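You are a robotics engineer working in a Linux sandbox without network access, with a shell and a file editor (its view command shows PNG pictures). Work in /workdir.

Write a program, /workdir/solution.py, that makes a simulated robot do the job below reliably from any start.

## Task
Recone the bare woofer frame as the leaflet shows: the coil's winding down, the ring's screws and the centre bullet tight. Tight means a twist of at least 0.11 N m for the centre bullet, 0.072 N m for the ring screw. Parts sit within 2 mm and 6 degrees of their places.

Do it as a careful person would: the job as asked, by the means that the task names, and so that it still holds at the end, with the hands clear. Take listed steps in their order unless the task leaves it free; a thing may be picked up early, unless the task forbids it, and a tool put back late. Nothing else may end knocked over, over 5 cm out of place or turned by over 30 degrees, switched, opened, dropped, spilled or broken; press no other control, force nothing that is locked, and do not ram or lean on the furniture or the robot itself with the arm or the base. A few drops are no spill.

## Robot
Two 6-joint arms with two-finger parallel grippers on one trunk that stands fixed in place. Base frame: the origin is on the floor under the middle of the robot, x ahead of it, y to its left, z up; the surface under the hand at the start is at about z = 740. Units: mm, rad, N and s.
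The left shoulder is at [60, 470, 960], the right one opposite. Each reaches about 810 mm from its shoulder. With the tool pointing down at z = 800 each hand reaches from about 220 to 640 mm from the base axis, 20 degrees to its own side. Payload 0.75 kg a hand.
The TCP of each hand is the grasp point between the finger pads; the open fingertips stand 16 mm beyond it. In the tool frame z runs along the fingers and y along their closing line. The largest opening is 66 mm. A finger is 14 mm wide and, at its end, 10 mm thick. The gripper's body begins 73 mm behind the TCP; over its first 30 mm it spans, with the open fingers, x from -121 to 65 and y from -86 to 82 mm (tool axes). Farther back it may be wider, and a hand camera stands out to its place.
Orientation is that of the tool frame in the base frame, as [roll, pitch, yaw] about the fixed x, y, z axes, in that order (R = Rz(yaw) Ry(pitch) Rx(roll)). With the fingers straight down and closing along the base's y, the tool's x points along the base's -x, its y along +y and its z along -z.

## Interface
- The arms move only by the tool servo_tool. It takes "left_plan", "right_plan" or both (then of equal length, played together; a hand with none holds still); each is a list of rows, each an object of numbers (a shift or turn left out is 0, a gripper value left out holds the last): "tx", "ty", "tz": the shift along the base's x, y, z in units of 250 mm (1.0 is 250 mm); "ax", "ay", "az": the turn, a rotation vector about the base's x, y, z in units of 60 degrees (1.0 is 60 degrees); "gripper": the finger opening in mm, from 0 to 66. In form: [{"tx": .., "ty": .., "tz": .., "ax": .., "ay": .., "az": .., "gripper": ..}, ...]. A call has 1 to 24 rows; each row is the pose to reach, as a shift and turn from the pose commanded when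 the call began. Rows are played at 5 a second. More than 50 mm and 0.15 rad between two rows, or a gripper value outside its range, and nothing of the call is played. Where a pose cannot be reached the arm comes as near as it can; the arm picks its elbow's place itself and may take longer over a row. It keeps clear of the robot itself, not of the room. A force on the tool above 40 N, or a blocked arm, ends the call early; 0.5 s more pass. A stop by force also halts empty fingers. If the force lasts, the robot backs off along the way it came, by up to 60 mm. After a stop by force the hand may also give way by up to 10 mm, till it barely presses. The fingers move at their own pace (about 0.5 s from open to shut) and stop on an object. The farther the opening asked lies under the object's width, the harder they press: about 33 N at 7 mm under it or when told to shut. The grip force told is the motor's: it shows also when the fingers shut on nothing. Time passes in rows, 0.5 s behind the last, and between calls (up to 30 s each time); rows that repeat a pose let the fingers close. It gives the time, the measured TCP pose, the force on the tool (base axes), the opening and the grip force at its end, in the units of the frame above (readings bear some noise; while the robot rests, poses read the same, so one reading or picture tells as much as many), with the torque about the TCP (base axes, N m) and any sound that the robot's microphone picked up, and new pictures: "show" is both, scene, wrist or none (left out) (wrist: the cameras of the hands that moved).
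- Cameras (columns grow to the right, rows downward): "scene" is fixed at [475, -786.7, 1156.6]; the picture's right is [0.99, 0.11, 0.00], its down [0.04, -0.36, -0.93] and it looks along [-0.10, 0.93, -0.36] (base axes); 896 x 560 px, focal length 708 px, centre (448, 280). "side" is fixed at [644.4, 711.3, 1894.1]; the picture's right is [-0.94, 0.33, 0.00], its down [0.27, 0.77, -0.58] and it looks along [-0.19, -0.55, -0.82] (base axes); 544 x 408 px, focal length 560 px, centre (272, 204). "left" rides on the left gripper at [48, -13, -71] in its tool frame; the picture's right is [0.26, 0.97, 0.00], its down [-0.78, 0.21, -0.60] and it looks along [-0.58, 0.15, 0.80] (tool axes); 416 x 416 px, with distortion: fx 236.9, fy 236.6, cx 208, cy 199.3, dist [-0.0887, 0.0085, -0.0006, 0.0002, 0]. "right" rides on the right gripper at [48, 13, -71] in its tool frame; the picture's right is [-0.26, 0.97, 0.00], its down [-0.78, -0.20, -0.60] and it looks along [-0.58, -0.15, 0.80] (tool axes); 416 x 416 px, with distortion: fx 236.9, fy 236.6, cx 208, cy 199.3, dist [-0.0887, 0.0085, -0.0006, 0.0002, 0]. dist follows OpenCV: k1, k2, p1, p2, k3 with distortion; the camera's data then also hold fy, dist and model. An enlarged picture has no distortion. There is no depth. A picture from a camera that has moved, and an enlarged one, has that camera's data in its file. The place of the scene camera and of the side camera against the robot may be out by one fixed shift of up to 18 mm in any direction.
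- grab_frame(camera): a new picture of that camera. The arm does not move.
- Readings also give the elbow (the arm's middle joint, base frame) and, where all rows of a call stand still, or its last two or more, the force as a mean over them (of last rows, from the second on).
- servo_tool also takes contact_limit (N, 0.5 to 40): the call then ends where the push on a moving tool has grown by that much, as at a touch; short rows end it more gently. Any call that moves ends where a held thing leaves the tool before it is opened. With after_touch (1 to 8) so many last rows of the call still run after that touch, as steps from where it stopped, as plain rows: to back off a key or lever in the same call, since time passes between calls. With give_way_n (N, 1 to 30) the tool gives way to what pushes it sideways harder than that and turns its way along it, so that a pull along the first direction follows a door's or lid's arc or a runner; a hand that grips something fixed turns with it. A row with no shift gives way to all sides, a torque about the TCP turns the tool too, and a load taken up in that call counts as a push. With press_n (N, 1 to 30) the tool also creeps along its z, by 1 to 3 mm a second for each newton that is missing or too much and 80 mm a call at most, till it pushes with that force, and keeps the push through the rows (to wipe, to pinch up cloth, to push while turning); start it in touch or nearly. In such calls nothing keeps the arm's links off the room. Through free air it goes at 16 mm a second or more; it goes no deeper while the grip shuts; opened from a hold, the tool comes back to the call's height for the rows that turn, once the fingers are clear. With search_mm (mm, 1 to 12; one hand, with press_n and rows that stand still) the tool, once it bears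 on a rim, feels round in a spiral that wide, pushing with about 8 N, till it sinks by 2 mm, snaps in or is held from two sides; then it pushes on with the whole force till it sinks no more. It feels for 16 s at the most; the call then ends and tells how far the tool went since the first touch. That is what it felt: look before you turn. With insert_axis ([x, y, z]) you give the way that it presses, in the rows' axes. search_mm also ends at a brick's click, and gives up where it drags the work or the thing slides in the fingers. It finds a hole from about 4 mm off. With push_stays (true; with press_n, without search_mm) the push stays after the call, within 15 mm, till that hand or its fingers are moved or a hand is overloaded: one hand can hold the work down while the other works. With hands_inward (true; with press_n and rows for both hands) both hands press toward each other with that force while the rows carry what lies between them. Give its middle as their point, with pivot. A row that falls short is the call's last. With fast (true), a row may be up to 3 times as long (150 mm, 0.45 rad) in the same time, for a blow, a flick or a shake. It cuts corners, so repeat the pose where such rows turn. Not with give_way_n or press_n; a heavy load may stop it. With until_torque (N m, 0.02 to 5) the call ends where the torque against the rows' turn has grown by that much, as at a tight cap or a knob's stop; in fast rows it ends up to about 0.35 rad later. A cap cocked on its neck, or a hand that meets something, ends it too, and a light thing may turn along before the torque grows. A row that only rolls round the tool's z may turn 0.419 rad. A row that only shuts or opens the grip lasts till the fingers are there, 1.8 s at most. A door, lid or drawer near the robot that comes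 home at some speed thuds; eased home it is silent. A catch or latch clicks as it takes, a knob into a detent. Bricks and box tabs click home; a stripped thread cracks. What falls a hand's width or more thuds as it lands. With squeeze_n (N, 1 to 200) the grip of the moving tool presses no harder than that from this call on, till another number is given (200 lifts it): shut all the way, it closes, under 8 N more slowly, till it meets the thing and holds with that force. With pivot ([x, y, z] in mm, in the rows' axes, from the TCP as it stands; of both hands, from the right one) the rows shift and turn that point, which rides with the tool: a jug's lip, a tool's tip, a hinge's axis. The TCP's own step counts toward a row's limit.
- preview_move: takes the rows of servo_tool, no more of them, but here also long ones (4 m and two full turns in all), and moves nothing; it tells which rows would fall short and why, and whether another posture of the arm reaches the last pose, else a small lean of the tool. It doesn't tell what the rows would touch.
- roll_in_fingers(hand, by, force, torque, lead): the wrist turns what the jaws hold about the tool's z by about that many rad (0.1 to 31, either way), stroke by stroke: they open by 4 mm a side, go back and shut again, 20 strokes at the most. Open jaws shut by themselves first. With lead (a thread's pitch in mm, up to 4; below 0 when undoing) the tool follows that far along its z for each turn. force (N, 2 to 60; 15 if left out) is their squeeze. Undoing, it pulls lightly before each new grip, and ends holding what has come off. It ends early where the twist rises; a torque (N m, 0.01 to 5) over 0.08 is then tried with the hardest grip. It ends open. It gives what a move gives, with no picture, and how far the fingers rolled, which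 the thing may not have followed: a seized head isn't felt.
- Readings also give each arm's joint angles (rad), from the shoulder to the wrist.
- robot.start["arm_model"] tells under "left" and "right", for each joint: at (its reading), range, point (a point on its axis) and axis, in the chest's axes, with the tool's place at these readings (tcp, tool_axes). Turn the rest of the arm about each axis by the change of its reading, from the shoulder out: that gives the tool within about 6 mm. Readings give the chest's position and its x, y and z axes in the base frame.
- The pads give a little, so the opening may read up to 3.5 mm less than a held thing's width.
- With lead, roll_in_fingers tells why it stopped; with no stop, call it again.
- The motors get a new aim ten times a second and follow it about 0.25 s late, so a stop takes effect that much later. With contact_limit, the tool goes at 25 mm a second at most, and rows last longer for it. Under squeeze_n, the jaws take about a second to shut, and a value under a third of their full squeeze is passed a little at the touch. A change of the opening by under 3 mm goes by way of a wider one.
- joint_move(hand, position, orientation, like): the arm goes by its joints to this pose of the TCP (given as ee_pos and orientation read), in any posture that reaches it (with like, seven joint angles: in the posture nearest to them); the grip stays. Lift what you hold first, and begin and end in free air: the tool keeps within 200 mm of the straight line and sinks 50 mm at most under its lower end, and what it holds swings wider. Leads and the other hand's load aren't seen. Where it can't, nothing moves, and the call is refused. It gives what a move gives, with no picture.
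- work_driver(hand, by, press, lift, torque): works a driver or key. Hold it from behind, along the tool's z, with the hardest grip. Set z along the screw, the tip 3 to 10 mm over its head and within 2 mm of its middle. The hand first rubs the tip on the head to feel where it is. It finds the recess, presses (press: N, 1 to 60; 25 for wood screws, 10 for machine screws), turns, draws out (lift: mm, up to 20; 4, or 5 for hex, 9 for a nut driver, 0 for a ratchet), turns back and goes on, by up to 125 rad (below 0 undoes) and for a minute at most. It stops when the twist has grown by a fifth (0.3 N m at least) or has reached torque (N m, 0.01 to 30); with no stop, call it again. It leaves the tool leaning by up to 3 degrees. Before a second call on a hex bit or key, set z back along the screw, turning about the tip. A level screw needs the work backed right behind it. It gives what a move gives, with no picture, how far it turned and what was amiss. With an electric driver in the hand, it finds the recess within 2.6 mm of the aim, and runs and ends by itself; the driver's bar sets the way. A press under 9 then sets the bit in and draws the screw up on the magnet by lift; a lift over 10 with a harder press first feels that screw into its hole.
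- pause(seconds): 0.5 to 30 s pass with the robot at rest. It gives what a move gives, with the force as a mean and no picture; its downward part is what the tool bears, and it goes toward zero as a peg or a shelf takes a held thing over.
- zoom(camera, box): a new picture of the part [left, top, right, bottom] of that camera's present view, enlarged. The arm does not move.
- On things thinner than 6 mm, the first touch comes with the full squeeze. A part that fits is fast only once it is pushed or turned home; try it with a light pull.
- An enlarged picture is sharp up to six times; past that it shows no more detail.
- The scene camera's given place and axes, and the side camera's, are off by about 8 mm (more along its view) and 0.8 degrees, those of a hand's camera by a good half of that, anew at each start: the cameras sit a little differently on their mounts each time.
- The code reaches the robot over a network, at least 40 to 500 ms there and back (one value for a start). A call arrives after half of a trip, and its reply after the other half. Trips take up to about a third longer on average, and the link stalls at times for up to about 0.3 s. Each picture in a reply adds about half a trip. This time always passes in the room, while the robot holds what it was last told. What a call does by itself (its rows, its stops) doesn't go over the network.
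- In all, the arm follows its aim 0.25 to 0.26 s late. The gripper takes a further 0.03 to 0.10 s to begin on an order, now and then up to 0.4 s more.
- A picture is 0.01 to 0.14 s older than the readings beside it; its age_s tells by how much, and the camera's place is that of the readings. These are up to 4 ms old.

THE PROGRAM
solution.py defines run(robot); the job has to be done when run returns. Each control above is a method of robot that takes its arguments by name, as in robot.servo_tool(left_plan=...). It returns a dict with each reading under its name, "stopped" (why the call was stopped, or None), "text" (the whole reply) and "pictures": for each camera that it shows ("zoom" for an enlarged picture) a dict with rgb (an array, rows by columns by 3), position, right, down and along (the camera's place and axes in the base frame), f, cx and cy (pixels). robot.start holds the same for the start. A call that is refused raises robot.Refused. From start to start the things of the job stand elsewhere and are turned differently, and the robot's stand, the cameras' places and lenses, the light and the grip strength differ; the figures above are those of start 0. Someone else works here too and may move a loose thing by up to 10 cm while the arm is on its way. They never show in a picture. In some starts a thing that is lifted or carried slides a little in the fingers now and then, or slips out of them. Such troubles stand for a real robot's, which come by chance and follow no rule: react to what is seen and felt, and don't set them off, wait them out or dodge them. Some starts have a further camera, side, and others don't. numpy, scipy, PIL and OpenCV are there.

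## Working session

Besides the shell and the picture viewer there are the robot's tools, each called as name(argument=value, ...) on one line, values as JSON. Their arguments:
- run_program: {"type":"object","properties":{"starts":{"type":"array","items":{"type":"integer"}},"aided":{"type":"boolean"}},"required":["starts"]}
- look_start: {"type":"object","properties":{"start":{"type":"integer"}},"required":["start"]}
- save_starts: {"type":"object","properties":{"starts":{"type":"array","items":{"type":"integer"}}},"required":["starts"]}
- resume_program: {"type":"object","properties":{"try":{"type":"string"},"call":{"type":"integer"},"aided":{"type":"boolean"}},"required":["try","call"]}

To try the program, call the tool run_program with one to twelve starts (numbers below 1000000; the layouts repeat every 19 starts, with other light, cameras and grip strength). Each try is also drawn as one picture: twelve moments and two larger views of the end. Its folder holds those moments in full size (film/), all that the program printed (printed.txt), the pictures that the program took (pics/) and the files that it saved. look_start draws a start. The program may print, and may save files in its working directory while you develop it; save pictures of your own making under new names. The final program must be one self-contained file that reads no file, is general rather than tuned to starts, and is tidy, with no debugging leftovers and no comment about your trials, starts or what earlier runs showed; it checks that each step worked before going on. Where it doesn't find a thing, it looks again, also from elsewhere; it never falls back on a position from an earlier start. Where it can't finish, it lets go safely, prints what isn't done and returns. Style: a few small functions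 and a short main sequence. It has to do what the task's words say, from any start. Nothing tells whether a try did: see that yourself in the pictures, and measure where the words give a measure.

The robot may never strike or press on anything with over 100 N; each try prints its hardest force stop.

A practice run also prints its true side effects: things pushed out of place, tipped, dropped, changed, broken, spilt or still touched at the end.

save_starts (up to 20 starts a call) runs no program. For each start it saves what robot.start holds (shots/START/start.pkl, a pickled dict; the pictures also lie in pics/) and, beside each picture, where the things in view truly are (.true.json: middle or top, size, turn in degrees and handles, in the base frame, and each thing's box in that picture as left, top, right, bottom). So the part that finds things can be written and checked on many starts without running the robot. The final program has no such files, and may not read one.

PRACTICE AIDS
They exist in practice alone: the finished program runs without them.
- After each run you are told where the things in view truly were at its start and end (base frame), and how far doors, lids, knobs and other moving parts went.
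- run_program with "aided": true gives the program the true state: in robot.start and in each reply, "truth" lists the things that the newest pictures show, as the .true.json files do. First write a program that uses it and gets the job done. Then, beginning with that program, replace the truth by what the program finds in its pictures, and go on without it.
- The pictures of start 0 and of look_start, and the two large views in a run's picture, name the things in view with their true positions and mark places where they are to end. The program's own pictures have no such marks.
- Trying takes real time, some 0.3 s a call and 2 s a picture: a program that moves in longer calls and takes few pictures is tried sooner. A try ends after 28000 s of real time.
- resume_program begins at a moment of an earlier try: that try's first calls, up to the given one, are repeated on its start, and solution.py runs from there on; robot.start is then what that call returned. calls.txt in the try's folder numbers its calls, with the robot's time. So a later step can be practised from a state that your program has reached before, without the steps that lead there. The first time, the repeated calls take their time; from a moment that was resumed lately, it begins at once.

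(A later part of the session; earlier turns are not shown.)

```bash
cd /workdir && cat src/a_geometry.py src/b_arm.py src/c_parts.py
```

```text
"""Recone the woofer: coil, spider, cone, clamp ring, four screws, centre bullet.

The arms' readings are off by millimetres and degrees, so each arm is first calibrated on the woofer
frame with its hand camera. Parts are located, on the bench and in the fingers, by fitting their outlines.
Lengths are in mm; poses are 4 x 4 matrices in the base frame.
"""
from dataclasses import dataclass
from itertools import combinations

import cv2
import numpy as np
from scipy.optimize import least_squares, linear_sum_assignment
from scipy.spatial.transform import Rotation

BENCH = 740.0
RIM = 805.0
TALLEST = 970.0
UP = np.array([0.0, 0.0, 1.0])
CHANCE = np.random.default_rng(0)
inv, norm = np.linalg.inv, np.linalg.norm


class Trouble(Exception):
    """A step could not be done."""


# ---------------------------------------------------------------- geometry

def turn(vector):
    return cv2.Rodrigues(np.array(vector, float))[0]


def turn_vector(rotation):
    return Rotation.from_matrix(rotation).as_rotvec()


def about_y(angle):
    return turn([0, angle, 0])


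def about_z(angle):
    return turn([0, 0, angle])


def pose(position=(0, 0, 0), rotation=None):
    matrix = np.eye(4)
    matrix[:3, 3] = position
    if rotation is not None:
        matrix[:3, :3] = rotation
    return matrix


def nudged(matrix, step):
    """The pose shifted by step[:3] and turned about its own origin by step[3:], both in the outer axes."""
    return pose(matrix[:3, 3] + step[:3], turn(step[3:]) @ matrix[:3, :3])


def shifted(matrix, shift):
    return pose(matrix[:3, 3] + shift, matrix[:3, :3])


def gap(start, end):
    """The step that nudges one pose onto another."""
    return np.r_[end[:3, 3] - start[:3, 3], turn_vector(end[:3, :3] @ start[:3, :3].T)]


def placed(matrix, points):
    return np.asarray(points, float) @ matrix[:3, :3].T + matrix[:3, 3]


def heading(vector):
    return np.arctan2(vector[1], vector[0])


def level(angle):
    return np.stack([np.cos(angle), np.sin(angle), np.zeros_like(angle)], -1)


def wrapped(angle, period=2 * np.pi):
    return (angle + period / 2) % period - period / 2


def hand_down(yaw, tilt=0.0):
    """Fingers down, leaning by tilt about their closing line so that they point toward yaw."""
    return about_z(yaw) @ about_y(np.pi - tilt)


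# ---------------------------------------------------------------- arms

UPPER_ARM, UPPER_ARM_BEND, FOREARM, HAND = 305.85, 0.196, 300.0, 199.8
REACH = 597.0
JOINT_GIVE = np.array([4.0, 7.5, 5.0, 25.0, 13.0, 0.0]) / 1000  # rad of lag for each N m
LEAD_UP = np.array([1.5, 8.0, 5.0, 2.0, 4.0, 2.0]) / 1000  # lag at which friction lets a joint go
LEAD_DOWN = np.array([1.5, 22.0, 5.0, 2.0, 4.0, 2.0]) / 1000
EASE = np.array([0, -7.0, -1.0, 0, 0, 0]) / 1000  # and at which it is pressed neither way
TIP = np.array([3.3, 0, 16])  # the middle of the fingers' ends
ROW_UNITS = np.repeat([250, np.pi / 3], 3)
DEGREE = np.pi / 180
ERROR_SPREAD = np.r_[np.array([1, 1, 1, 3, 3, 3]) * DEGREE, [4.0] * 3, [0.5 * DEGREE] * 2, [4.0] * 3, [0.5 * DEGREE] * 3]


def forward(q):
    """The tool's pose, seen from the shoulder, at these six joint angles."""
    waist, pitch = about_z(q[0]), q[1] + q[2]
    wrist = waist @ (UPPER_ARM * about_y(q[1] + UPPER_ARM_BEND)[:, 2] + FOREARM * about_y(pitch)[:, 2])
    rotation = waist @ about_y(pitch) @ about_z(q[3]) @ about_y(q[4]) @ about_z(q[5])
    return pose(wrist + HAND * rotation[:, 2], rotation)


def backward(tool):
    """The joint angles, elbow up, for a tool pose seen from the shoulder."""
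    wrist = tool[:3, 3] - HAND * tool[:3, 2]
    span = min(norm(wrist), UPPER_ARM + FOREARM - 1e-3)
    bend = np.arccos((span ** 2 - UPPER_ARM ** 2 - FOREARM ** 2) / (2 * UPPER_ARM * FOREARM))
    upper = np.arctan2(norm(wrist[:2]), wrist[2]) - np.arctan2(FOREARM * np.sin(bend), UPPER_ARM + FOREARM * np.cos(bend))
    rest = (about_z(heading(wrist)) @ about_y(upper + bend)).T @ tool[:3, :3]
    return np.array([heading(wrist), upper - UPPER_ARM_BEND, bend + UPPER_ARM_BEND, heading(rest[:, 2]),
                     np.arccos(np.clip(rest[2, 2], -1, 1)), np.arctan2(rest[2, 1], -rest[2, 0])])


def jacobian(q):
    return np.array([gap(forward(q), forward(q + step)) for step in np.eye(6) * 1e-5]).T / 1e-5


def lead(travel):
    """How far the command must run ahead of joints that are to travel this way."""
    return np.where(travel > 0, LEAD_UP, LEAD_DOWN) * np.clip(travel / 0.004, -1, 1)


def camera_pose(picture):
    axes = np.array([picture["right"], picture["down"], picture["along"]]).T
    return pose(picture["position"], Rotation.from_matrix(axes).as_matrix())


class Arm:
    """One arm. Its poses are true ones: the readings, corrected by the calibrated errors."""

    def __init__(self, robot, name):
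        self.robot, self.name = robot, name
        self.side = 1 if name == "left" else -1
        self.shoulder = np.array(robot.start["arm_model"][name]["point"][1]) + robot.start["chest position"]
        self.error = np.zeros(len(ERROR_SPREAD))
        self.load, self.sightings, self.resting = None, [], False
        self.lens = robot.start["pictures"][name]
        self.note(robot.start)
        self.command = forward(self.q)
        self.mount = inv(shifted(forward(self.q), self.shoulder)) @ camera_pose(self.lens)

    def note(self, reply):
        rotation = Rotation.from_euler("xyz", reply[self.name + "_orientation"]).as_matrix()
        self.q = backward(pose(reply[self.name + "_ee_pos"] - self.shoulder, rotation))
        self.opening, self.angles = reply[self.name + "_gripper_width"], list(reply[self.name + "_joint angles"])
        self.reply, self.force = reply, np.array(reply[self.name + "_wrist_force"])
        moment = reply[self.name + "_moment"] - np.cross(HAND * rotation[:, 2], self.force) / 1000
        self.twist = -moment @ rotation[:, 2]
        self.lag = -JOINT_GIVE * (jacobian(self.q).T @ np.r_[self.force / 1000, moment])
        return reply

    def base(self, error):
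        return pose(self.shoulder + error[6:9], turn([error[9], error[10], 0]))

    def tool(self, q=None, error=None):
        q, error = self.q if q is None else q, self.error if error is None else error
        return self.base(error) @ forward(q + error[:6])

    def eye(self, error=None):
        """The hand camera's pose in the tool frame."""
        return nudged(self.mount, (self.error if error is None else error)[11:])

    def joints(self, tool):
        return backward(inv(self.base(self.error)) @ tool) - self.error[:6]

    def span(self, tool):
        """How far the wrist is from the shoulder at this pose."""
        return norm(tool[:3, 3] - HAND * tool[:3, 2] - self.shoulder - self.error[6:9])

    def awkwardness(self, tool):
        """Small where the arm is at ease in this pose, and infinite where it is out of reach."""
        if not 200 < self.span(tool) < REACH:
            return np.inf
        q = self.joints(tool)
        if abs(q[3]) > 1.6 or not 0.3 < q[4] < 2.1 or abs(q[5]) > 2.85:
            return np.inf
        return 0.03 * abs(q[3]) + 0.015 * abs(q[5]) + 0.3 * max(0, (self.span(tool) - 555) / 30) ** 2

    def play(self, steps, gripper=None, **options):
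        """Plays rows given as steps, in mm and rad, from the present command."""
        rows = [dict(zip(("tx", "ty", "tz", "ax", "ay", "az"), map(float, step / ROW_UNITS))) for step in steps]
        if gripper is not None:
            rows = [dict(row, gripper=float(gripper)) for row in rows]
        reply = self.note(self.robot.servo_tool(**{self.name + "_plan": rows}, **options))
        self.command = nudged(self.command, steps[-1])
        if self.load and self.opening < 0.35 * self.load.shape.width:
            lost, self.load = self.load, None
            raise Trouble(f"the {lost.shape.name} slipped out of the fingers")
        return reply

    def order(self, command, like):
        """Commands a pose outright, as the arm reads it. Only from here to the next stop is the command known exactly."""
        position, angles = command[:3, 3] + self.shoulder, Rotation.from_matrix(command[:3, :3]).as_euler("xyz")
        self.note(self.robot.joint_move(hand=self.name, position=position.tolist(), orientation=angles.tolist(), like=like))
        self.command = command

    def follow(self, path, **options):
        """Plays a path of joint angles, leading each joint so that friction does not bend it."""
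        for first in range(0, len(path), 22):
            part, command = [self.q] + path[first:first + 22], forward(self.q + self.lag)
            steps = [gap(command, forward(b + lead((b - a) * len(path)))) for a, b in zip(part, part[1:])]
            if self.play([steps[0] / 2] + steps + steps[-1:], **options)["stopped"]:
                return False
        return True

    def line(self, goal, pace=25.0, start=None):
        start = self.tool() if start is None else start
        step = gap(start, goal)
        count = int(max(norm(step[:3]) / pace, norm(step[3:]) / 0.09)) + 1
        return [self.joints(nudged(start, step * (i + 1) / count)) for i in range(count)]

    def arc(self, goal, start=None):
        start, end = self.q if start is None else self.joints(start), self.joints(goal)
        poses = [forward(q) for q in np.linspace(start, end, 9)]
        steps = np.array([gap(a, b) for a, b in zip(poses, poses[1:])])
        count = int(8 * max(norm(steps[:, :3], axis=1).max() / 28, norm(steps[:, 3:], axis=1).max() / 0.11)) + 1
        return list(np.linspace(start, end, count + 1)[1:])

    def move(self, goal, pace=25.0, **options):
        return self.follow(self.line(goal, pace), **options)

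    def travel(self, step, joints):
        """How far these joints must turn to make a small step."""
        weights, travel = np.array([1, 1, 0.5, 15, 15, 15]), np.zeros(6)
        effect = jacobian(self.q + self.error[:6])[:, joints]
        travel[joints] = np.linalg.lstsq(effect * weights[:, None], step * weights, rcond=None)[0]
        return travel

    def correct(self, goal, sink, gain=0.5):
        """One step toward a pose, going down by sink. The elbow stays and the shoulder never turns back, for their friction."""
        miss = gap(self.tool(), goal) * [gain, gain, 0, 0.3, 0.3, 0.3] - np.r_[sink * UP, 0, 0, 0]
        travel = self.travel(miss, [0, 1, 3, 4, 5])
        step = jacobian(self.q) @ (travel if sink > 0 and travel[1] > 0 else self.travel(miss, [0, 3, 4, 5]))
        self.play([step / 2, step])

    def glide(self, goal, tolerance=0.5, tries=14):
        """Homes in on a pose from above."""
        for count in range(tries):
            miss = gap(self.tool(), goal)
            if norm(miss[:2]) < tolerance + 0.1 * max(0, count - 6) and miss[2] > -0.6:
                break
            self.correct(goal, -0.5 * miss[2] * (miss[2] < -0.6))
        return gap(self.tool(), goal)

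    def hover(self, goal, tries=4):
        """Homes in on a near pose without the shoulder, and leaves the joints at ease, so that the hand does not creep."""
        for count in range(tries):
            miss, command = gap(self.tool(), goal), forward(self.q + self.lag)
            if norm(miss[:2]) < 0.8 and abs(miss[2]) < 0.5 and abs(self.lag[1] - EASE[1]) < 0.012:
                break
            travel = np.clip(self.travel(miss, [0, 2, 3, 4, 5]), -0.03, 0.03)
            led, eased = (gap(command, forward(self.q + travel + EASE + share * lead(travel))) for share in (1 + 0.2 * count, 0))
            self.play([led, led, eased])

    def relax(self):
        """Stops pushing: the command goes to where the arm is."""
        self.follow([self.q])

    def grip(self, opening, **options):
        return self.play([np.zeros(6)] * 2, gripper=opening, **options)


# ---------------------------------------------------------------- the parts

# Edge colours are mixes of red, green and blue that rise where an outline is crossed outward.
BRIGHTER = np.array([1, 1, 1]) / 3
GREENER = np.array([-1, 1, 0.0])
BLUER = np.array([-0.5, -0.5, 1])
NEAR, FAR, ALL = 1, -1, 0

# Tones are greenness, blueness and brightness against the bench's: their middles and their spreads.
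BARE = (0, 0, 0), (0.07, 0.07, 0.7)
BLACK = (-0.16, 0.07, -0.85), (0.12, 0.12, 0.5)
RED = (-1.07, -0.5, -0.3), (0.35, 0.3, 1)
YELLOW = (-0.38, -0.97, -0.5), (0.2, 0.3, 1)
AMBER = (-0.47, -0.68, -0.5), (0.15, 0.22, 0.8)
WOOD = (-0.39, -0.45, -0.05), (0.12, 0.15, 0.5)
STEEL = (-0.14, 0.05, 0), (0.08, 0.07, 0.7)
PAPER = (-0.17, 0, 0.25), (0.08, 0.1, 0.4)


def silhouette(body, eye, spacing):
    """Points round a convex turned body as seen from eye, and the outward normals of the planes of sight there."""
    rims = np.vstack([radius * level(np.linspace(0, 2 * np.pi, 32, endpoint=False)) + z * UP for radius, z in body])
    axes = np.linalg.svd([rims.mean(axis=0) - eye])[2]
    seen = (rims - eye) @ axes.T
    corners = rims[cv2.convexHull(np.float32(seen[:, 1:] / seen[:, :1]), returnPoints=False)[:, 0]]
    sides = np.roll(corners, -1, axis=0) - corners
    ends = np.cumsum(norm(sides @ axes[1:].T, axis=1))
    along = np.interp(np.arange(0, ends[-1], spacing), np.r_[0, ends], np.arange(len(ends) + 1))
    which = along.astype(int)
    points = corners[which] + (along - which)[:, None] * sides[which]
    normals = np.cross(points - eye, sides[which])
    return points, normals * np.sign(normals @ (eye - rims.mean(axis=0)))[:, None]


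@dataclass(eq=False)
class Shape:
    """A turned part, with its origin under its middle. Heights in the woofer count from the frame's foot."""
    name: str
    radius: float
    height: float
    mark: tuple  # its tone, and the height and the two radii at which that shows from above
    circles: list = ()  # edges: radius, z, side that shows, colour, and a middle if off the axis
    bodies: list = ()  # convex bodies whose silhouettes show, the upper first, each as its corners (radius, z)
    holes: tuple = ()  # how many there are on the hole circle, their height and the colour that stands out there
    stands: float = 0  # how high over the bench it waits
    leans: float = 0  # and how far from level
    grip_height: float = 0  # where the fingers end on it
    width: float = 0  # how wide it is there
    entry: float = 0  # the height of its bottom where it first meets the woofer
    seat: float = 0  # where it comes to rest
    drop: float = -3  # how high over that the fingers stop lowering it
    home: float = 0  # and, if it has a thread, where it is tight
    sunk: float = 0  # how much of it the woofer then hides
    turn_height: float = 0  # where in the woofer the fingers end while they turn it
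    torque: float = 0  # the twist that it must hold against, over and above the wrist's friction of about 0.13 N m
    pace: float = 0  # the angle of a row in trying that
    cinch: float = 0  # and the angle by which it is then turned on

    def hull(self):
        rim = self.radius * level(np.linspace(0, 2 * np.pi, 16, endpoint=False))
        return np.vstack([rim, rim + self.height * UP])

    def outline(self, eye, lowest=0):
        """Points on the edges seen from eye, the outward normals of the planes of sight there, and their colours."""
        points, normals, colours = [np.zeros((0, 3))], [np.zeros((0, 3))], []
        for radius, z, side, colour, *middle in self.circles:
            outward = level(np.linspace(0, 2 * np.pi, int(16 + 2 * radius), endpoint=False))
            spots = radius * outward + z * UP + sum(middle)
            across = np.cross(np.cross(UP, outward), eye - spots) * np.sign(eye[2] - z)
            seen = side * np.sum(outward * (eye - spots), axis=1) * (eye[2] - z) >= 0
            points += [spots[seen]]
            normals += [across[seen]]
            colours += [colour] * seen.sum()
        for body in self.bodies:
            spots, across = silhouette(body, eye, self.radius / 8)
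            seen = ((spots - eye) @ normals[-1].T > 0).any(axis=1) | (body is self.bodies[0])
            points += [spots[seen]]
            normals += [across[seen]]
            colours += [GREENER] * seen.sum()
        shown = np.vstack(points)[:, 2] >= lowest
        return np.vstack(points)[shown], np.vstack(normals)[shown], np.array(colours)[shown]


HOLE_CIRCLE = 68.0
HOLES = HOLE_CIRCLE * level(np.pi / 4 * np.arange(8))
INSERTS = HOLES[::2]
FRAME = Shape("frame", 75, 72, (BLACK, 65, 63, 74),
              [(74.7, 65, FAR, BRIGHTER), (74.7, 54, NEAR, BRIGHTER)]
              + [(4.66, 65, ALL, -BRIGHTER, spot) for spot in INSERTS] + [(3.26, 65, ALL, BRIGHTER, spot) for spot in INSERTS],
              holes=(4, 65, -BLUER))
COIL = Shape("coil", 14.5, 40, (AMBER, 39, 11, 15),
             [(12.4, 40, ALL, BRIGHTER)], [[(14.3, 0.5), (14.3, 40)]],
             grip_height=27, width=28.6, entry=26, seat=12, sunk=15)
SPIDER = Shape("spider", 29, 8, (YELLOW, 4, 16, 28),
               [(28.6, 2, FAR, BLUER), (28.7, 0.3, NEAR, BLUER), (18.5, 8, ALL, -BRIGHTER), (15, 8, ALL, BRIGHTER)],
               stands=10, grip_height=3.3, width=37, entry=52, seat=34)
CONE = Shape("cone", 61.5, 28, (BLACK, 20, 28, 60),
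             [(61.2, 22, FAR, BRIGHTER), (61.2, 19.5, NEAR, BRIGHTER), (21, 28, ALL, -BRIGHTER), (18.5, 28, ALL, BRIGHTER)],
             stands=4, leans=0.2, grip_height=17, width=42, entry=52, seat=42, sunk=23)
RING = Shape("ring", 75, 8, (RED, 6, 60, 74),
             [(74.8, 7.6, FAR, GREENER), (74.8, 0, NEAR, GREENER), (58.6, 7.6, NEAR, -GREENER), (58.6, 0, FAR, -GREENER)]
             + [(3.3, 7.6, NEAR, BRIGHTER, spot) for spot in HOLES],
             holes=(8, 7.6, -BRIGHTER), grip_height=1.5, width=16.2, entry=72, seat=65, drop=2.5)
RINGED_FRAME = Shape("frame", 75, 78, (RED, 72, 60, 74), [(radius, z + 65, *rest) for radius, z, *rest in RING.circles],
                     holes=(8, 72.6, -BRIGHTER))
SCREW = Shape("screw", 4.4, 18, (STEEL, 15, 0, 4.5), bodies=[[(4.4, 13.9), (4.4, 17.4), (3.6, 18)], [(2, 0), (2.4, 0.4), (2.4, 14)]],
              grip_height=13, width=8.6, entry=73, seat=64, home=59, sunk=13, turn_height=74, torque=0.03, pace=0.4, cinch=2.4)
BULLET = Shape("bullet", 11.5, 74, (STEEL, 64, 0, 10), bodies=[[(11.5, 0), (11.5, 59), (10, 65), (6.2, 70.5), (2, 74)]],
               grip_height=48, width=23, entry=52, seat=30, home=26, sunk=46, turn_height=77, torque=0.06, pace=0.06, cinch=0.12)


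class Part:
    """A thing of the job, where it was last seen, and how much of it is hidden from below."""

    def __init__(self, shape, at, sunk=0):
        self.shape, self.at, self.sunk = shape, at, sunk

    def middle(self):
        return placed(self.at, self.shape.height / 2 * UP)

    def hull(self):
        return placed(self.at, self.shape.hull())

    def post(self):
        """The upright cylinder (x, y, radius, top) that holds it."""
        return (*self.middle()[:2], norm((self.hull() - self.middle())[:, :2], axis=1).max(), self.hull()[:, 2].max())

    def like_poses(self):
        """Its pose, turned about its axis in the ways that make no difference."""
        count = self.shape.holes[0] if self.shape.holes else 36 if self.at[2, 2] > 0.9 else 2
        return [self.at @ pose(rotation=about_z(2 * np.pi * i / count)) for i in range(count)]
```

```bash
cd /workdir && cat src/d_vision.py src/e_finding.py src/f_planning.py
```

```text
# ---------------------------------------------------------------- seeing

FINGER = np.array([[-2.3, 0, 16.3], [8.8, 0, 16.3], [8.8, 2, 16.3], [-25, 5, -60], [-25, 60, -60], [20, 7.5, -42], [20, 30, -42]])


def finger_points(opening, side):
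    return (FINGER + [0, opening / 2, 0]) * [1, side, 1]


def lens_pixel(arm, point):
    """Where a point shows in the hand camera's own, distorted picture, and how far ahead of it the point lies."""
    seen = placed(inv(arm.tool() @ arm.eye()), point)
    flat = seen[:2] / seen[2]
    square, (k1, k2) = flat @ flat, arm.lens["dist"][:2]
    return flat * (1 + k1 * square + k2 * square ** 2) * arm.lens["f"] + [arm.lens["cx"], arm.lens["cy"]], seen[2]


class View:
    """An enlarged picture from a hand camera, in log colours, with the fingers blanked out."""

    def __init__(self, arm, box):
        picture = arm.robot.zoom(camera=arm.name, box=[float(edge) for edge in box])["pictures"]["zoom"]
        self.arm, self.f, self.middle = arm, picture["f"], np.array([picture["cx"], picture["cy"]]) - 0.5
        self.q = backward(shifted(camera_pose(picture) @ inv(arm.mount), -arm.shoulder))
        self.rgb = picture["rgb"]
        self.colours = np.log(cv2.GaussianBlur(picture["rgb"].astype(np.float32), (0, 0), 0.7) + 10)
        green = self.colours[(abs(self.colours @ GREENER - 0.2) < 0.14) & (self.colours @ BLUER > -0.2)]
        self.bench = np.median(green, axis=0) if len(green) else np.full(3, np.nan)
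        for side in (-1, 1):
            self.blank(placed(arm.tool(self.q), finger_points(arm.opening, side)))

    def blank(self, points):
        cv2.fillConvexPoly(self.colours, cv2.convexHull(self.pixels(points).round().astype(np.int32)), (np.nan,) * 3)

    def camera(self, error=None):
        return self.arm.tool(self.q, error) @ self.arm.eye(error)

    def pixels(self, points, camera=None):
        seen = placed(inv(self.camera() if camera is None else camera), points)
        return seen[..., :2] / np.maximum(seen[..., 2:], 1) * self.f + self.middle

    def shows(self, part):
        pixels = self.pixels(part.hull())
        return (pixels.max(axis=0) > 0).all() and (pixels.min(axis=0) < len(self.rgb)).all()

    def sample(self, pixels):
        x, y = pixels.astype(np.float32).transpose(2, 0, 1)
        return cv2.remap(self.colours, x, y, cv2.INTER_LINEAR, borderValue=(np.nan,) * 3)


def look(arm, point, radius):
    """A view of a ball of this radius round a point, from where the hand is."""
    size = len(arm.lens["rgb"])
    pixel, depth = lens_pixel(arm, point)
    half = np.clip(radius * arm.lens["f"] / depth, size / 12, size / 2)
    pixel = np.clip(pixel, half, size - half)
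    return View(arm, np.r_[pixel - half, pixel + half])


def eyed(arm, part, margin=6):
    return look(arm, part.middle(), np.hypot(part.shape.radius, part.shape.height / 2) + margin)


def agreed(rises, normals):
    """Where, on its line across the outline, each edge lies at the one shift of the picture that suits most of them."""
    middle = (rises.shape[1] - 1) / 2
    shifts = np.mgrid[-middle:middle:41j, -middle:middle:41j].reshape(2, -1)
    places = np.rint(middle + normals @ shifts[:, norm(shifts, axis=0) <= middle]).astype(int)
    votes = np.take_along_axis(np.minimum(rises, 0.3), places, axis=1).sum(axis=0)
    return places[:, votes.argmax()]


class Edges:
    """The edges found in a view within reach (mm) of a part's outline, expected at a pose. On steel, any change of colour counts."""

    def __init__(self, view, part, at, reach):
        self.view, self.camera = view, view.camera()
        camera = inv(at) @ self.camera
        points, normals, colours = part.shape.outline(camera[:3, 3], part.sunk)
        normals = (normals @ camera[:3, :3])[:, :2]
        normals /= norm(normals, axis=1, keepdims=True)
        self.pixel = max(np.median(placed(inv(camera), points)[:, 2]), 20) / view.f
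        self.blur = max(1.0, 0.15 / self.pixel)
        count = int(max(reach / self.pixel / self.blur, 1.5) * 2) + 2
        steps = np.arange(-count, count + 1) * self.blur / 2
        expected = view.pixels(placed(at, points))
        shades = np.exp(view.sample(expected[:, None] + steps[:, None] * normals[:, None]))
        shades /= np.nansum(shades, axis=1, keepdims=True) / np.maximum(np.isfinite(shades).sum(axis=1, keepdims=True), 1)
        visible = np.isfinite(shades[:, count - 3:count + 4]).all(axis=(1, 2))
        changes = np.nan_to_num(shades[:, 3:] + shades[:, 2:-1] - shades[:, 1:-2] - shades[:, :-3])
        rises = likely = np.einsum("nsc,nc->ns", changes, colours)
        if part.shape.mark[0] is STEEL:
            rises = 3 * norm(changes, axis=2)
            likely = rises * (abs(np.arange(rises.shape[1]) - agreed(rises, normals)[:, None]) < 4)
        best = 1 + likely[:, 1:-1].argmax(axis=1)
        before, peak, after = (rises[np.arange(len(best)), best + i] for i in (-1, 0, 1))
        offsets = steps[best] + self.blur * (0.75 + (before - after) / np.minimum(before - 2 * peak + after, -1e-6) / 4)
        good = visible & (peak > 0.12) & (peak >= before) & (peak >= after)
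        self.points, self.normals, self.visible = points[good], normals[good], visible.sum()
        self.found = (expected + offsets[:, None] * normals)[good]

    def misses(self, at, error=None):
        pixels = self.view.pixels(placed(at, self.points), self.camera if error is None else self.view.camera(error))
        return np.sum((pixels - self.found) * self.normals, axis=1) / self.blur


def tamed(misses, scale):
    """Residuals in which strays count for little."""
    return np.sign(misses) * np.sqrt(np.log1p((misses / scale) ** 2))


def refit(part, views, spread, reaches=(4, 2, 1, 0.5), least=0.4):
    """Moves a part, free by spread in its own axes, to suit the views; returns the share of its outline found, or 0."""
    spread, free = np.diag(spread) if np.ndim(spread) == 1 else spread, np.zeros(len(spread))

    def at(free):
        return part.at @ nudged(np.eye(4), free @ spread)

    def misses(free):
        tried = at(free)
        return np.concatenate([free] + [tamed(e.misses(tried), max(0.5, reach / e.pixel / e.blur / 4)) for e in edges])

    views = [view for view in views if view.shows(part)]
    for reach in reaches:
        edges = [Edges(view, part, at(free), reach) for view in views]
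        free = least_squares(misses, free, max_nfev=8, ftol=1e-3).x
    share = sum(np.sum(abs(e.misses(at(free))) < max(1, 0.3 / e.pixel / e.blur)) for e in edges) / max(sum(e.visible for e in edges), 30)
    if share < least:
        return 0.0
    part.at = at(free)
    return share


# ---------------------------------------------------------------- finding

CELL = 1.5
PLAN = np.stack(np.meshgrid(np.arange(200, 700, CELL), np.arange(-560, 500, CELL), [0.0], indexing="ij"), -1)[:, :, 0]


def known_mean(layers):
    count = np.isfinite(layers).sum(axis=0)
    return np.where(count, np.nansum(layers, axis=0) / np.maximum(count, 1), np.nan)


def tone_plan(views, tone, height):
    """How well a plan of the bench, drawn at this height over it, shows a tone in the mean of the views."""
    plans = []
    for view in views:
        tones = (view.colours - view.bench) @ np.array([GREENER, BLUER, BRIGHTER]).T
        likeness = np.exp(-np.sum(((tones - tone[0]) / tone[1]) ** 2, axis=2)).astype(np.float32)
        axes = np.array([[0, CELL, 0], [CELL, 0, 0], PLAN[0, 0] + (BENCH + height) * UP - view.camera()[:3, 3]]).T
        lens = np.array([[view.f, 0, view.middle[0]], [0, view.f, view.middle[1]], [0, 0, 1]])
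        plans.append(cv2.warpPerspective(likeness, lens @ view.camera()[:3, :3].T @ axes, PLAN.shape[1::-1],
                                         flags=cv2.INTER_LINEAR | cv2.WARP_INVERSE_MAP, borderValue=np.nan))
    return known_mean(plans)


def ring_mean(plan, inner, outer):
    """The mean of a plan on a ring round each point, where enough of it is seen."""
    line = np.arange(-int(outer / CELL), int(outer / CELL) + 1) * CELL
    radii = np.hypot(line[:, None], line[None])
    kernel = ((radii >= inner) & (radii <= outer)).astype(np.float32)
    seen, total = (cv2.filter2D(layer.astype(np.float32), -1, kernel, borderType=cv2.BORDER_CONSTANT)
                   for layer in (np.isfinite(plan), np.nan_to_num(plan)))
    return np.where(seen > 0.35 * kernel.sum(), total / np.maximum(seen, 1), np.nan)


def spots(views, shape, height):
    """Places on the bare bench where the shape's mark shows at this height, the likeliest first."""
    tone, _, inner, outer = shape.mark
    plan = tone_plan(views, tone, height)
    score = ring_mean(plan, inner, outer) - 1.5 * np.nan_to_num(ring_mean(plan, outer + 4, outer + 10))
    score = np.nan_to_num(score) * (ring_mean(tone_plan(views, BARE, height), outer + 4, outer + 25) > 0.25)
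    while score.max() > (0.17 if tone is STEEL else 0.08):
        spot = PLAN.reshape(-1, 3)[score.argmax()]
        yield spot
        score[norm(PLAN - spot, axis=2) < outer + 10] = 0


def hole_angle(part, views):
    """How far the part's holes are turned from where its pose has them."""
    count, z, colour = part.shape.holes
    angles = np.radians(np.arange(360))
    points = placed(part.at, (HOLE_CIRCLE + np.arange(-4, 5))[:, None, None] * level(angles) + z * UP)
    shades = np.vstack([view.sample(view.pixels(points)) @ colour for view in views])
    folded = np.nan_to_num(known_mean((shades - np.nanmedian(shades)).reshape(-1, 360 // count)))
    return wrapped(angles[np.argmax(sum(np.roll(folded, shift) for shift in range(-3, 4)))], 2 * np.pi / count)


def settle(part, views, loose=0.0):
    """Fits a part that is only roughly placed; loose frees its height and tilt. Returns the share of its outline found."""
    leans = part.shape.leans + loose
    spread = [4, 4, 30 * leans, leans, leans, 0]
    refit(part, views, spread, (10, 6, 4, 2), least=0.1)
    if part.shape.holes:
        part.at, spread[5] = part.at @ pose(rotation=about_z(hole_angle(part, views))), 0.03
    return refit(part, views, spread, (3, 2, 1, 0.5))


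def find(shape, views, count=1, yaw=0.0, loose=0.0):
    """Up to count parts of this shape. Those of steel are too faint to fit from afar."""
    parts = []
    for spot, _ in zip(spots(views, shape, shape.stands + shape.mark[1]), range(count + 3)):
        part = Part(shape, pose(spot + (BENCH + shape.stands) * UP, about_z(yaw)))
        if len(parts) < count and (shape.mark[0] is STEEL or settle(part, views, loose)):
            parts.append(part)
    return parts


def find_drivers(views):
    """The screwdrivers and the wooden block they stand in, as upright cylinders."""
    wood = np.nan_to_num(tone_plan(views, WOOD, 58))
    score = cv2.blur(wood, (131, 53)) - cv2.blur(wood, (161, 83))
    row, column = np.unravel_index(score.argmax(), score.shape)
    if score.max() < 0.1:
        return []
    across = np.pad(wood[row:row + 50, max(column - 60, 0):column + 60].mean(axis=1), (0, 3))
    x, y, _ = PLAN[row, column] + [CELL * np.argmax(across[:-3] - across[3:]) - 42, 0, 0]
    return [(x, y + 44, 32, 967), (x, y - 43, 20, 938)] + [(x, y + along, 38, 798) for along in np.linspace(-70, 70, 5)]


def find_leaflet(views):
    """The foot of the leaning leaflet, as x over y."""
    paper = cv2.blur(np.nan_to_num(tone_plan(views, PAPER, 0)), (25, 5)) * (PLAN[..., 0] > 570) > 0.45
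    foot = np.where(paper.any(axis=0), PLAN[paper.argmax(axis=0), 0, 0], 900.0)
    return PLAN[0, :, 1], cv2.erode(foot[None], np.ones((1, 33), np.uint8))[0]


# ---------------------------------------------------------------- keeping clear

def box_points(low, high, spacing=20):
    """Points on the faces of a box."""
    axes = [np.linspace(a, b, int((b - a) / spacing) + 2) for a, b in zip(low, high)]
    points = np.stack(np.meshgrid(*axes), -1).reshape(-1, 3)
    return points[((points == low) | (points == high)).any(axis=1)]


HAND_BODY = np.vstack([box_points(*box) for box in (
    ((-47, -86, -108), (37, 86, -73)), ((35, -28, -95), (65, 28, -66)),
    ((-132, -30, -165), (-40, 30, -95)), ((-35, -30, -225), (30, 30, -108)))])
FINGER_BODY = np.vstack([np.linspace([x0, y0, 16], [x1, y1, -52], 9) for x0, x1 in ((-2, -30), (9, 40)) for y0, y1 in ((0, 0), (5, 28))])


def hand_points(arm, tool, opening):
    """Points on the fingers, the hand, what it holds and the forearm's underside."""
    q, finger = arm.joints(tool), FINGER_BODY + [0, opening / 2, 0]
    elbow = arm.shoulder + about_z(q[0]) @ (UPPER_ARM * about_y(q[1] + UPPER_ARM_BEND)[:, 2])
    forearm = np.linspace(placed(tool, [0, 0, -HAND]), elbow, 12)[:, None] + 25 * np.vstack([level(q[0] + np.array([-1.57, 1.57])), -UP])
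    load = [arm.load.hull()] if arm.load else []
    return np.vstack([placed(tool, np.vstack([finger, finger * [1, -1, 1], HAND_BODY, *load])), forearm.reshape(-1, 3)])


class Room:
    """The arms and what stands before them: the woofer, loose parts, fixtures as upright cylinders and the leaflet."""

    def __init__(self, robot):
        self.arms = [Arm(robot, "left"), Arm(robot, "right")]
        self.woofer, self.parts = None, []
        self.wanted = [COIL, SPIDER, CONE, RING, SCREW, SCREW, SCREW, SCREW, BULLET]
        self.fixtures, self.leaflet = [(0, 0, 2000, TALLEST)], ([0], [900])

    def other(self, arm):
        return self.arms[arm is self.arms[0]]

    def posts(self, skip=()):
        return np.array(self.fixtures + [part.post() for part in self.parts + [self.woofer] if part and part not in skip])

    def crowding(self, points, posts, margin=20.0):
        """0 where the points keep the margin from the posts, the robot's stand and the leaflet; 1 or more where they touch."""
        (x, y, z), posts = points.T, posts.T[:, :, None]
        gaps = np.vstack([np.maximum(np.hypot(x - posts[0], y - posts[1]) - posts[2], z - posts[3]),
                          np.maximum(x - 225, z - 850),
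                          np.maximum(0.87 * (np.interp(y, *self.leaflet) + 0.55 * (z - BENCH) - x), z - 1010)])
        return np.sum(np.maximum(1 - gaps.min(axis=1) / margin, 0) ** 3)


def hidden(arm, room, tool, target, posts):
    """0 where the hand's camera has a free sight of a point from this pose; 1 or more where something stands between."""
    beside = posts[norm(posts[:, :2] - target[:2], axis=1) > posts[:, 2]]
    return room.crowding(np.linspace(target, (tool @ arm.eye())[:3, 3], 16)[3:], beside, 10)


def lifted(arm, tool, height):
    """The pose raised to this height, and drawn toward the shoulder as far as the reach needs."""
    tool = shifted(tool, max(0, height - tool[2, 3]) * UP)
    wrist = placed(tool, [0, 0, -HAND]) - arm.shoulder
    return shifted(tool, -level(heading(wrist)) * max(0, norm(wrist[:2]) - np.sqrt((REACH - 18) ** 2 - wrist[2] ** 2)))


def route(arm, room, goal):
    """The legs that lead up, across and down to a pose, no higher than is needed to keep clear."""
    routes, start, posts = [], arm.tool(), room.posts()
    for height in (830, 870, 910, 960, 1010, 1060, 1110):
        first, second = lifted(arm, start, height), lifted(arm, goal, height)
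        legs = [arm.line(first), arm.arc(second, first), arm.line(goal, start=second)]
        crowding = [room.crowding(hand_points(arm, arm.tool(q), arm.opening), posts, 35) for leg in legs for q in leg]
        routes.append((max(crowding) + height / 5000, legs))
        if max(crowding) <= max(crowding[0], crowding[-1]):
            break
    return min(routes, key=lambda option: option[0])[1]


def go(arm, room, goal):
    for _ in range(3):
        if all(abs(leg[-1] - arm.q).max() < 0.02 or arm.follow(leg) for leg in route(arm, room, goal)):
            return
    raise Trouble(f"the {arm.name} arm was stopped on its way: {arm.reply['stopped']}")


def aimed(arm, target, rotation, distance):
    """The tool pose of this rotation whose camera sees target at this distance, just past the fingertips."""
    eye = arm.eye()
    sight = eye[:3, 3] + distance * (eye[:3, 2] + 0.1 * eye[:3, 1])
    return pose(target - rotation @ sight, rotation)


def rest(arm, room):
    """Takes an arm out of the way, to where its camera watches the middle of the bench."""
    if not arm.resting:
        go(arm, room, aimed(arm, np.array([370, 0, RIM]), hand_down(-1.44 * arm.side, 0.28), 577))
        arm.grip(66)
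        arm.resting = True


def travel(arm, room, goal):
    rest(room.other(arm), room)
    arm.resting = False
    go(arm, room, goal)


# ---------------------------------------------------------------- choosing grips

def standoff(tool):
    """Where the hand waits and looks before it goes in."""
    return shifted(tool @ pose([0, 0, -50]), 15 * UP)


def easiest(arm, room, part, grip, posts):
    """Of the part's like poses, the one that suits a grip best, with its cost: 1 or more where the hand touches something."""
    best = np.inf, part.at
    for cost, at in sorted(((arm.awkwardness(at @ grip), at) for at in part.like_poses()), key=lambda option: option[0]):
        tool = at @ grip
        if cost < best[0] and arm.span(standoff(tool)) < REACH:
            passing = [tool] + [lifted(arm, standoff(tool), height) for height in (0, 900, 960, 1020)]
            cost += room.crowding(np.vstack([hand_points(arm, there, part.shape.width + 14) for there in passing]), posts)
            cost += 0.3 * min(hidden(arm, room, standoff(tool), part.middle(), posts), 1)
            best = min(best, (cost, at), key=lambda option: option[0])
    return best


def grips(shape):
    """Tool poses in the part's frame that hold it, each with its tilt."""
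    for tilt in np.radians([0, 8, 16, 24, 32, 40, 50, 60, -15, -30]):
        for side in (-1, 1) if shape is RING else (0,):
            rotation = hand_down(0, tilt)
            spot = np.array([0, side * 66.7, shape.grip_height + 2.5 * abs(np.sin(tilt))])
            yield tilt, pose(rotation=about_z(np.pi / 8)) @ pose(spot - rotation @ TIP, rotation)


def plan(room, parts, places):
    """Pairs the parts with the places. Of the easiest pair, returns the arm, the part, the grip and the place's number."""
    shape, ways = parts[0].shape, [(arm, *grip) for arm in room.arms for grip in grips(parts[0].shape)]
    picks = [[easiest(arm, room, part, grip, room.posts([part])) for arm, _, grip in ways] for part in parts]
    posts = room.posts(parts + [room.woofer])
    sets = [[easiest(arm, room, Part(shape, room.woofer.at @ place), grip, posts)[0] for arm, _, grip in ways] for place in places]
    costs = np.array([[cost for cost, _ in row] for row in picks])[:, None] + sets + [(1.2 if shape is RING else 0.4) * abs(tilt) for _, tilt, _ in ways]
    pairs = zip(*linear_sum_assignment(np.minimum(costs.min(axis=2), 10)))
    row, column = min(pairs, key=lambda pair: costs[pair].min())
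    way = costs[row, column].argmin()
    if costs[row, column, way] > 2:
        raise Trouble(f"no arm can take the {shape.name} to its place")
    parts[row].at = picks[row][way][1]
    return ways[way][0], parts[row], ways[way][2], column
```

```bash
cd /workdir && cat src/g_calibrate.py src/h_survey.py src/z_main.py
```

```text
# ---------------------------------------------------------------- calibration

def viewpoints(arm, room, target, distances):
    """Clear poses from which the hand's camera sees a point."""
    options, posts = [], room.posts()
    for _ in range(4000):
        yaw, lean = heading(target - arm.shoulder) + CHANCE.uniform(-2.6, 2.6), CHANCE.uniform(-0.65, 0.65, 2)
        tool = aimed(arm, target, turn([*lean, 0]) @ hand_down(yaw), CHANCE.uniform(*distances))
        if (tool @ arm.eye())[2, 2] < -0.62 and tool[0, 3] > 200 and tool[2, 3] > BENCH + 55 and arm.awkwardness(tool) < 0.3:
            options += [tool] * bool(room.crowding(hand_points(arm, tool, 66), posts, 25) + hidden(arm, room, tool, target, posts) == 0)
        if len(options) > 120:
            break
    return options


def unlike(options, count, traits):
    """So many of the options, chosen to differ as much as they can in their traits, and sorted by the last of these."""
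    traits, chosen = np.array([traits(option) for option in options]), [0][:len(options)]
    while len(chosen) < min(count, len(options)):
        chosen.append(np.argmax(norm(traits[:, None] - traits[chosen], axis=2).min(axis=1)))
    return [options[i] for i in sorted(chosen, key=lambda i: traits[i, -1])]


def adjust(room, scales):
    """Sets the arms' errors so that all their sightings show one level frame, and puts the woofer there."""
    def unpack(free):
        return free[:-3].reshape(2, -1) * ERROR_SPREAD, nudged(room.woofer.at, np.r_[free[-3:-1] * 30, 0, 0, 0, free[-1] * 0.2])

    def misses(free, scale):
        errors, at = unpack(free)
        return np.concatenate([free] + [tamed(edges.misses(at, error), scale)
                                        for arm, error in zip(room.arms, errors) for edges in arm.sightings])

    free = np.r_[np.ravel([arm.error / ERROR_SPREAD for arm in room.arms]), 0, 0, 0]
    for scale in scales:
        free = least_squares(misses, free, args=(scale,), max_nfev=4).x
    errors, room.woofer.at = unpack(free)
    for arm, error in zip(room.arms, errors):
        arm.error = error


def sight(arm, room):
    """Adds a sighting of the bare frame from where the hand is."""
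    frame, known = Part(FRAME, room.woofer.at), len(arm.sightings) > 1
    view = look(arm, placed(frame.at, 60 * UP), 95 if known else 150)
    if not known or settle(frame, [view], 0.05) < 0.7:
        frame, = find(FRAME, [view], yaw=heading(frame.at[:3, 0]), loose=0.1) or [frame]
    if refit(frame, [view], [1, 1, 2, 0.02, 0.02, 0.02], (1, 0.5), least=0.6):
        arm.sightings.append(Edges(view, frame, frame.at, 0.5))
        if norm(gap(frame.at, room.woofer.at)[:2]) > 4:
            adjust(room, (20, 2))


def calibrate(room, count, distances):
    """Shows the frame to each hand's camera from many postures and from its rest, and fits the arms' errors to that."""
    for arm in room.arms:
        options = viewpoints(arm, room, placed(room.woofer.at, 65 * UP), distances)
        for tool in unlike(options, count, lambda tool: arm.joints(tool) * [2, 2, 2, 1, 1.5, 1]):
            travel(arm, room, tool)
            sight(arm, room)
        rest(arm, room)
        sight(arm, room)
    adjust(room, (20, 2, 0.7))
    for arm in room.arms:
        agreeing = [np.median(abs(edges.misses(room.woofer.at, arm.error))) < 1 for edges in arm.sightings]
        if sum(agreeing) < max(5, 0.75 * len(agreeing)):
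            raise Trouble(f"the {arm.name} camera's views of the frame do not agree")


# ---------------------------------------------------------------- surveying

def overview(room, x, y, box):
    """A view straight down from high over this spot, by the nearer hand."""
    arm = room.arms[y < 0]
    camera = pose([x, y, 1150], about_y(-0.08) @ [[0, -1, 0], [-1, 0, 0], [0, 0, -1]])
    travel(arm, room, camera @ inv(arm.eye()))
    return View(arm, box)


def find_frame(room):
    for y in (85, -85, 260, -260):
        for frame in find(FRAME, [overview(room, 280, y, (30, 0, 386, 356))], loose=0.1):
            return Part(FRAME, pose([*frame.at[:2, 3], BENCH], about_z(heading(frame.at[:3, 0]))))
    raise Trouble("the woofer frame is not to be seen")


def survey(room):
    """Finds the fixtures and the parts still wanted, from more places if some do not show at first."""
    room.parts, views = [], []
    for x, shift in ((280, 0), (360, 60), (320, -60)):
        views += [overview(room, x, y + shift, (92, 0, 324, 232)) for y in (-85, -220, -360, 350, 220, 85)]
        room.fixtures, room.leaflet = find_drivers(views), find_leaflet(views)
        for shape in (CONE, SPIDER, COIL, RING, BULLET, SCREW):
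            for view in views:
                for part in [room.woofer] + [part for part in room.parts if part.shape is not RING]:
                    view.blank(part.hull())
            missing = room.wanted.count(shape) - sum(part.shape is shape for part in room.parts)
            room.parts += find(shape, views, missing) if missing else []
        if len(room.parts) == len(room.wanted):
            break


def prepare(room):
    """Calibrates the arms from high up, where nothing is in the way, then surveys the bench and calibrates low down."""
    for arm in room.arms:
        arm.sightings = []
    room.fixtures, room.woofer = [(0, 0, 2000, TALLEST)], find_frame(room)
    calibrate(room, 6, (250, 420))
    survey(room)
    calibrate(room, 5, (125, 210))


def watch_woofer(arm, room):
    """Follows the woofer: with the resting hand's camera if it has moved far, and finely with the working hand's."""
    woofer, watcher = room.woofer, room.other(arm)
    seen = Part(woofer.shape, woofer.at)
    views = [eyed(watcher, woofer, 20), eyed(arm, woofer)]
    for view in views * bool(arm.load):
        view.blank(placed(arm.tool(), arm.load.hull()))
    if settle(seen, views[:1]) < 0.5:
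        seen, = find(woofer.shape, [eyed(watcher, woofer, 120)], yaw=heading(woofer.at[:3, 0])) or [woofer]
    if norm(gap(woofer.at, seen.at)[:2]) > 1.5:
        woofer.at = seen.at
    refit(woofer, views, [2, 2, 0, 0, 0, 0.02], (1.5, 1, 0.5))


# ---------------------------------------------------------------- the job

def persist(room, step, *arguments):
    """Tries a step a few times, looking over the bench afresh after each trouble."""
    for _ in range(3):
        try:
            return step(room, *arguments)
        except Trouble as trouble:
            print(f"Trying again: {trouble}.")
            if step is not prepare:
                survey(room)
    return step(room, *arguments)


def mount(room, shape, spots=((0, 0, 0),)):
    places = [pose(spot + shape.seat * UP) for spot in spots]
    while places:
        place = places.pop(persist(room, fit_part, shape, places))
        if shape.torque:
            persist(room, tighten, shape, place)


def run(robot):
    room, left = Room(robot), [COIL, SPIDER, CONE, RING, SCREW, BULLET]
    try:
        persist(room, prepare)
        while left:
            mount(room, left[0], INSERTS if left[0] is SCREW else np.zeros((1, 3)))
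            left.pop(0)
    except (Trouble, robot.Refused) as trouble:
        print(f"Stopped: {trouble}. Not done: {', '.join(shape.name for shape in left)}.")
    for arm in room.arms:
        rest(arm, room)
```

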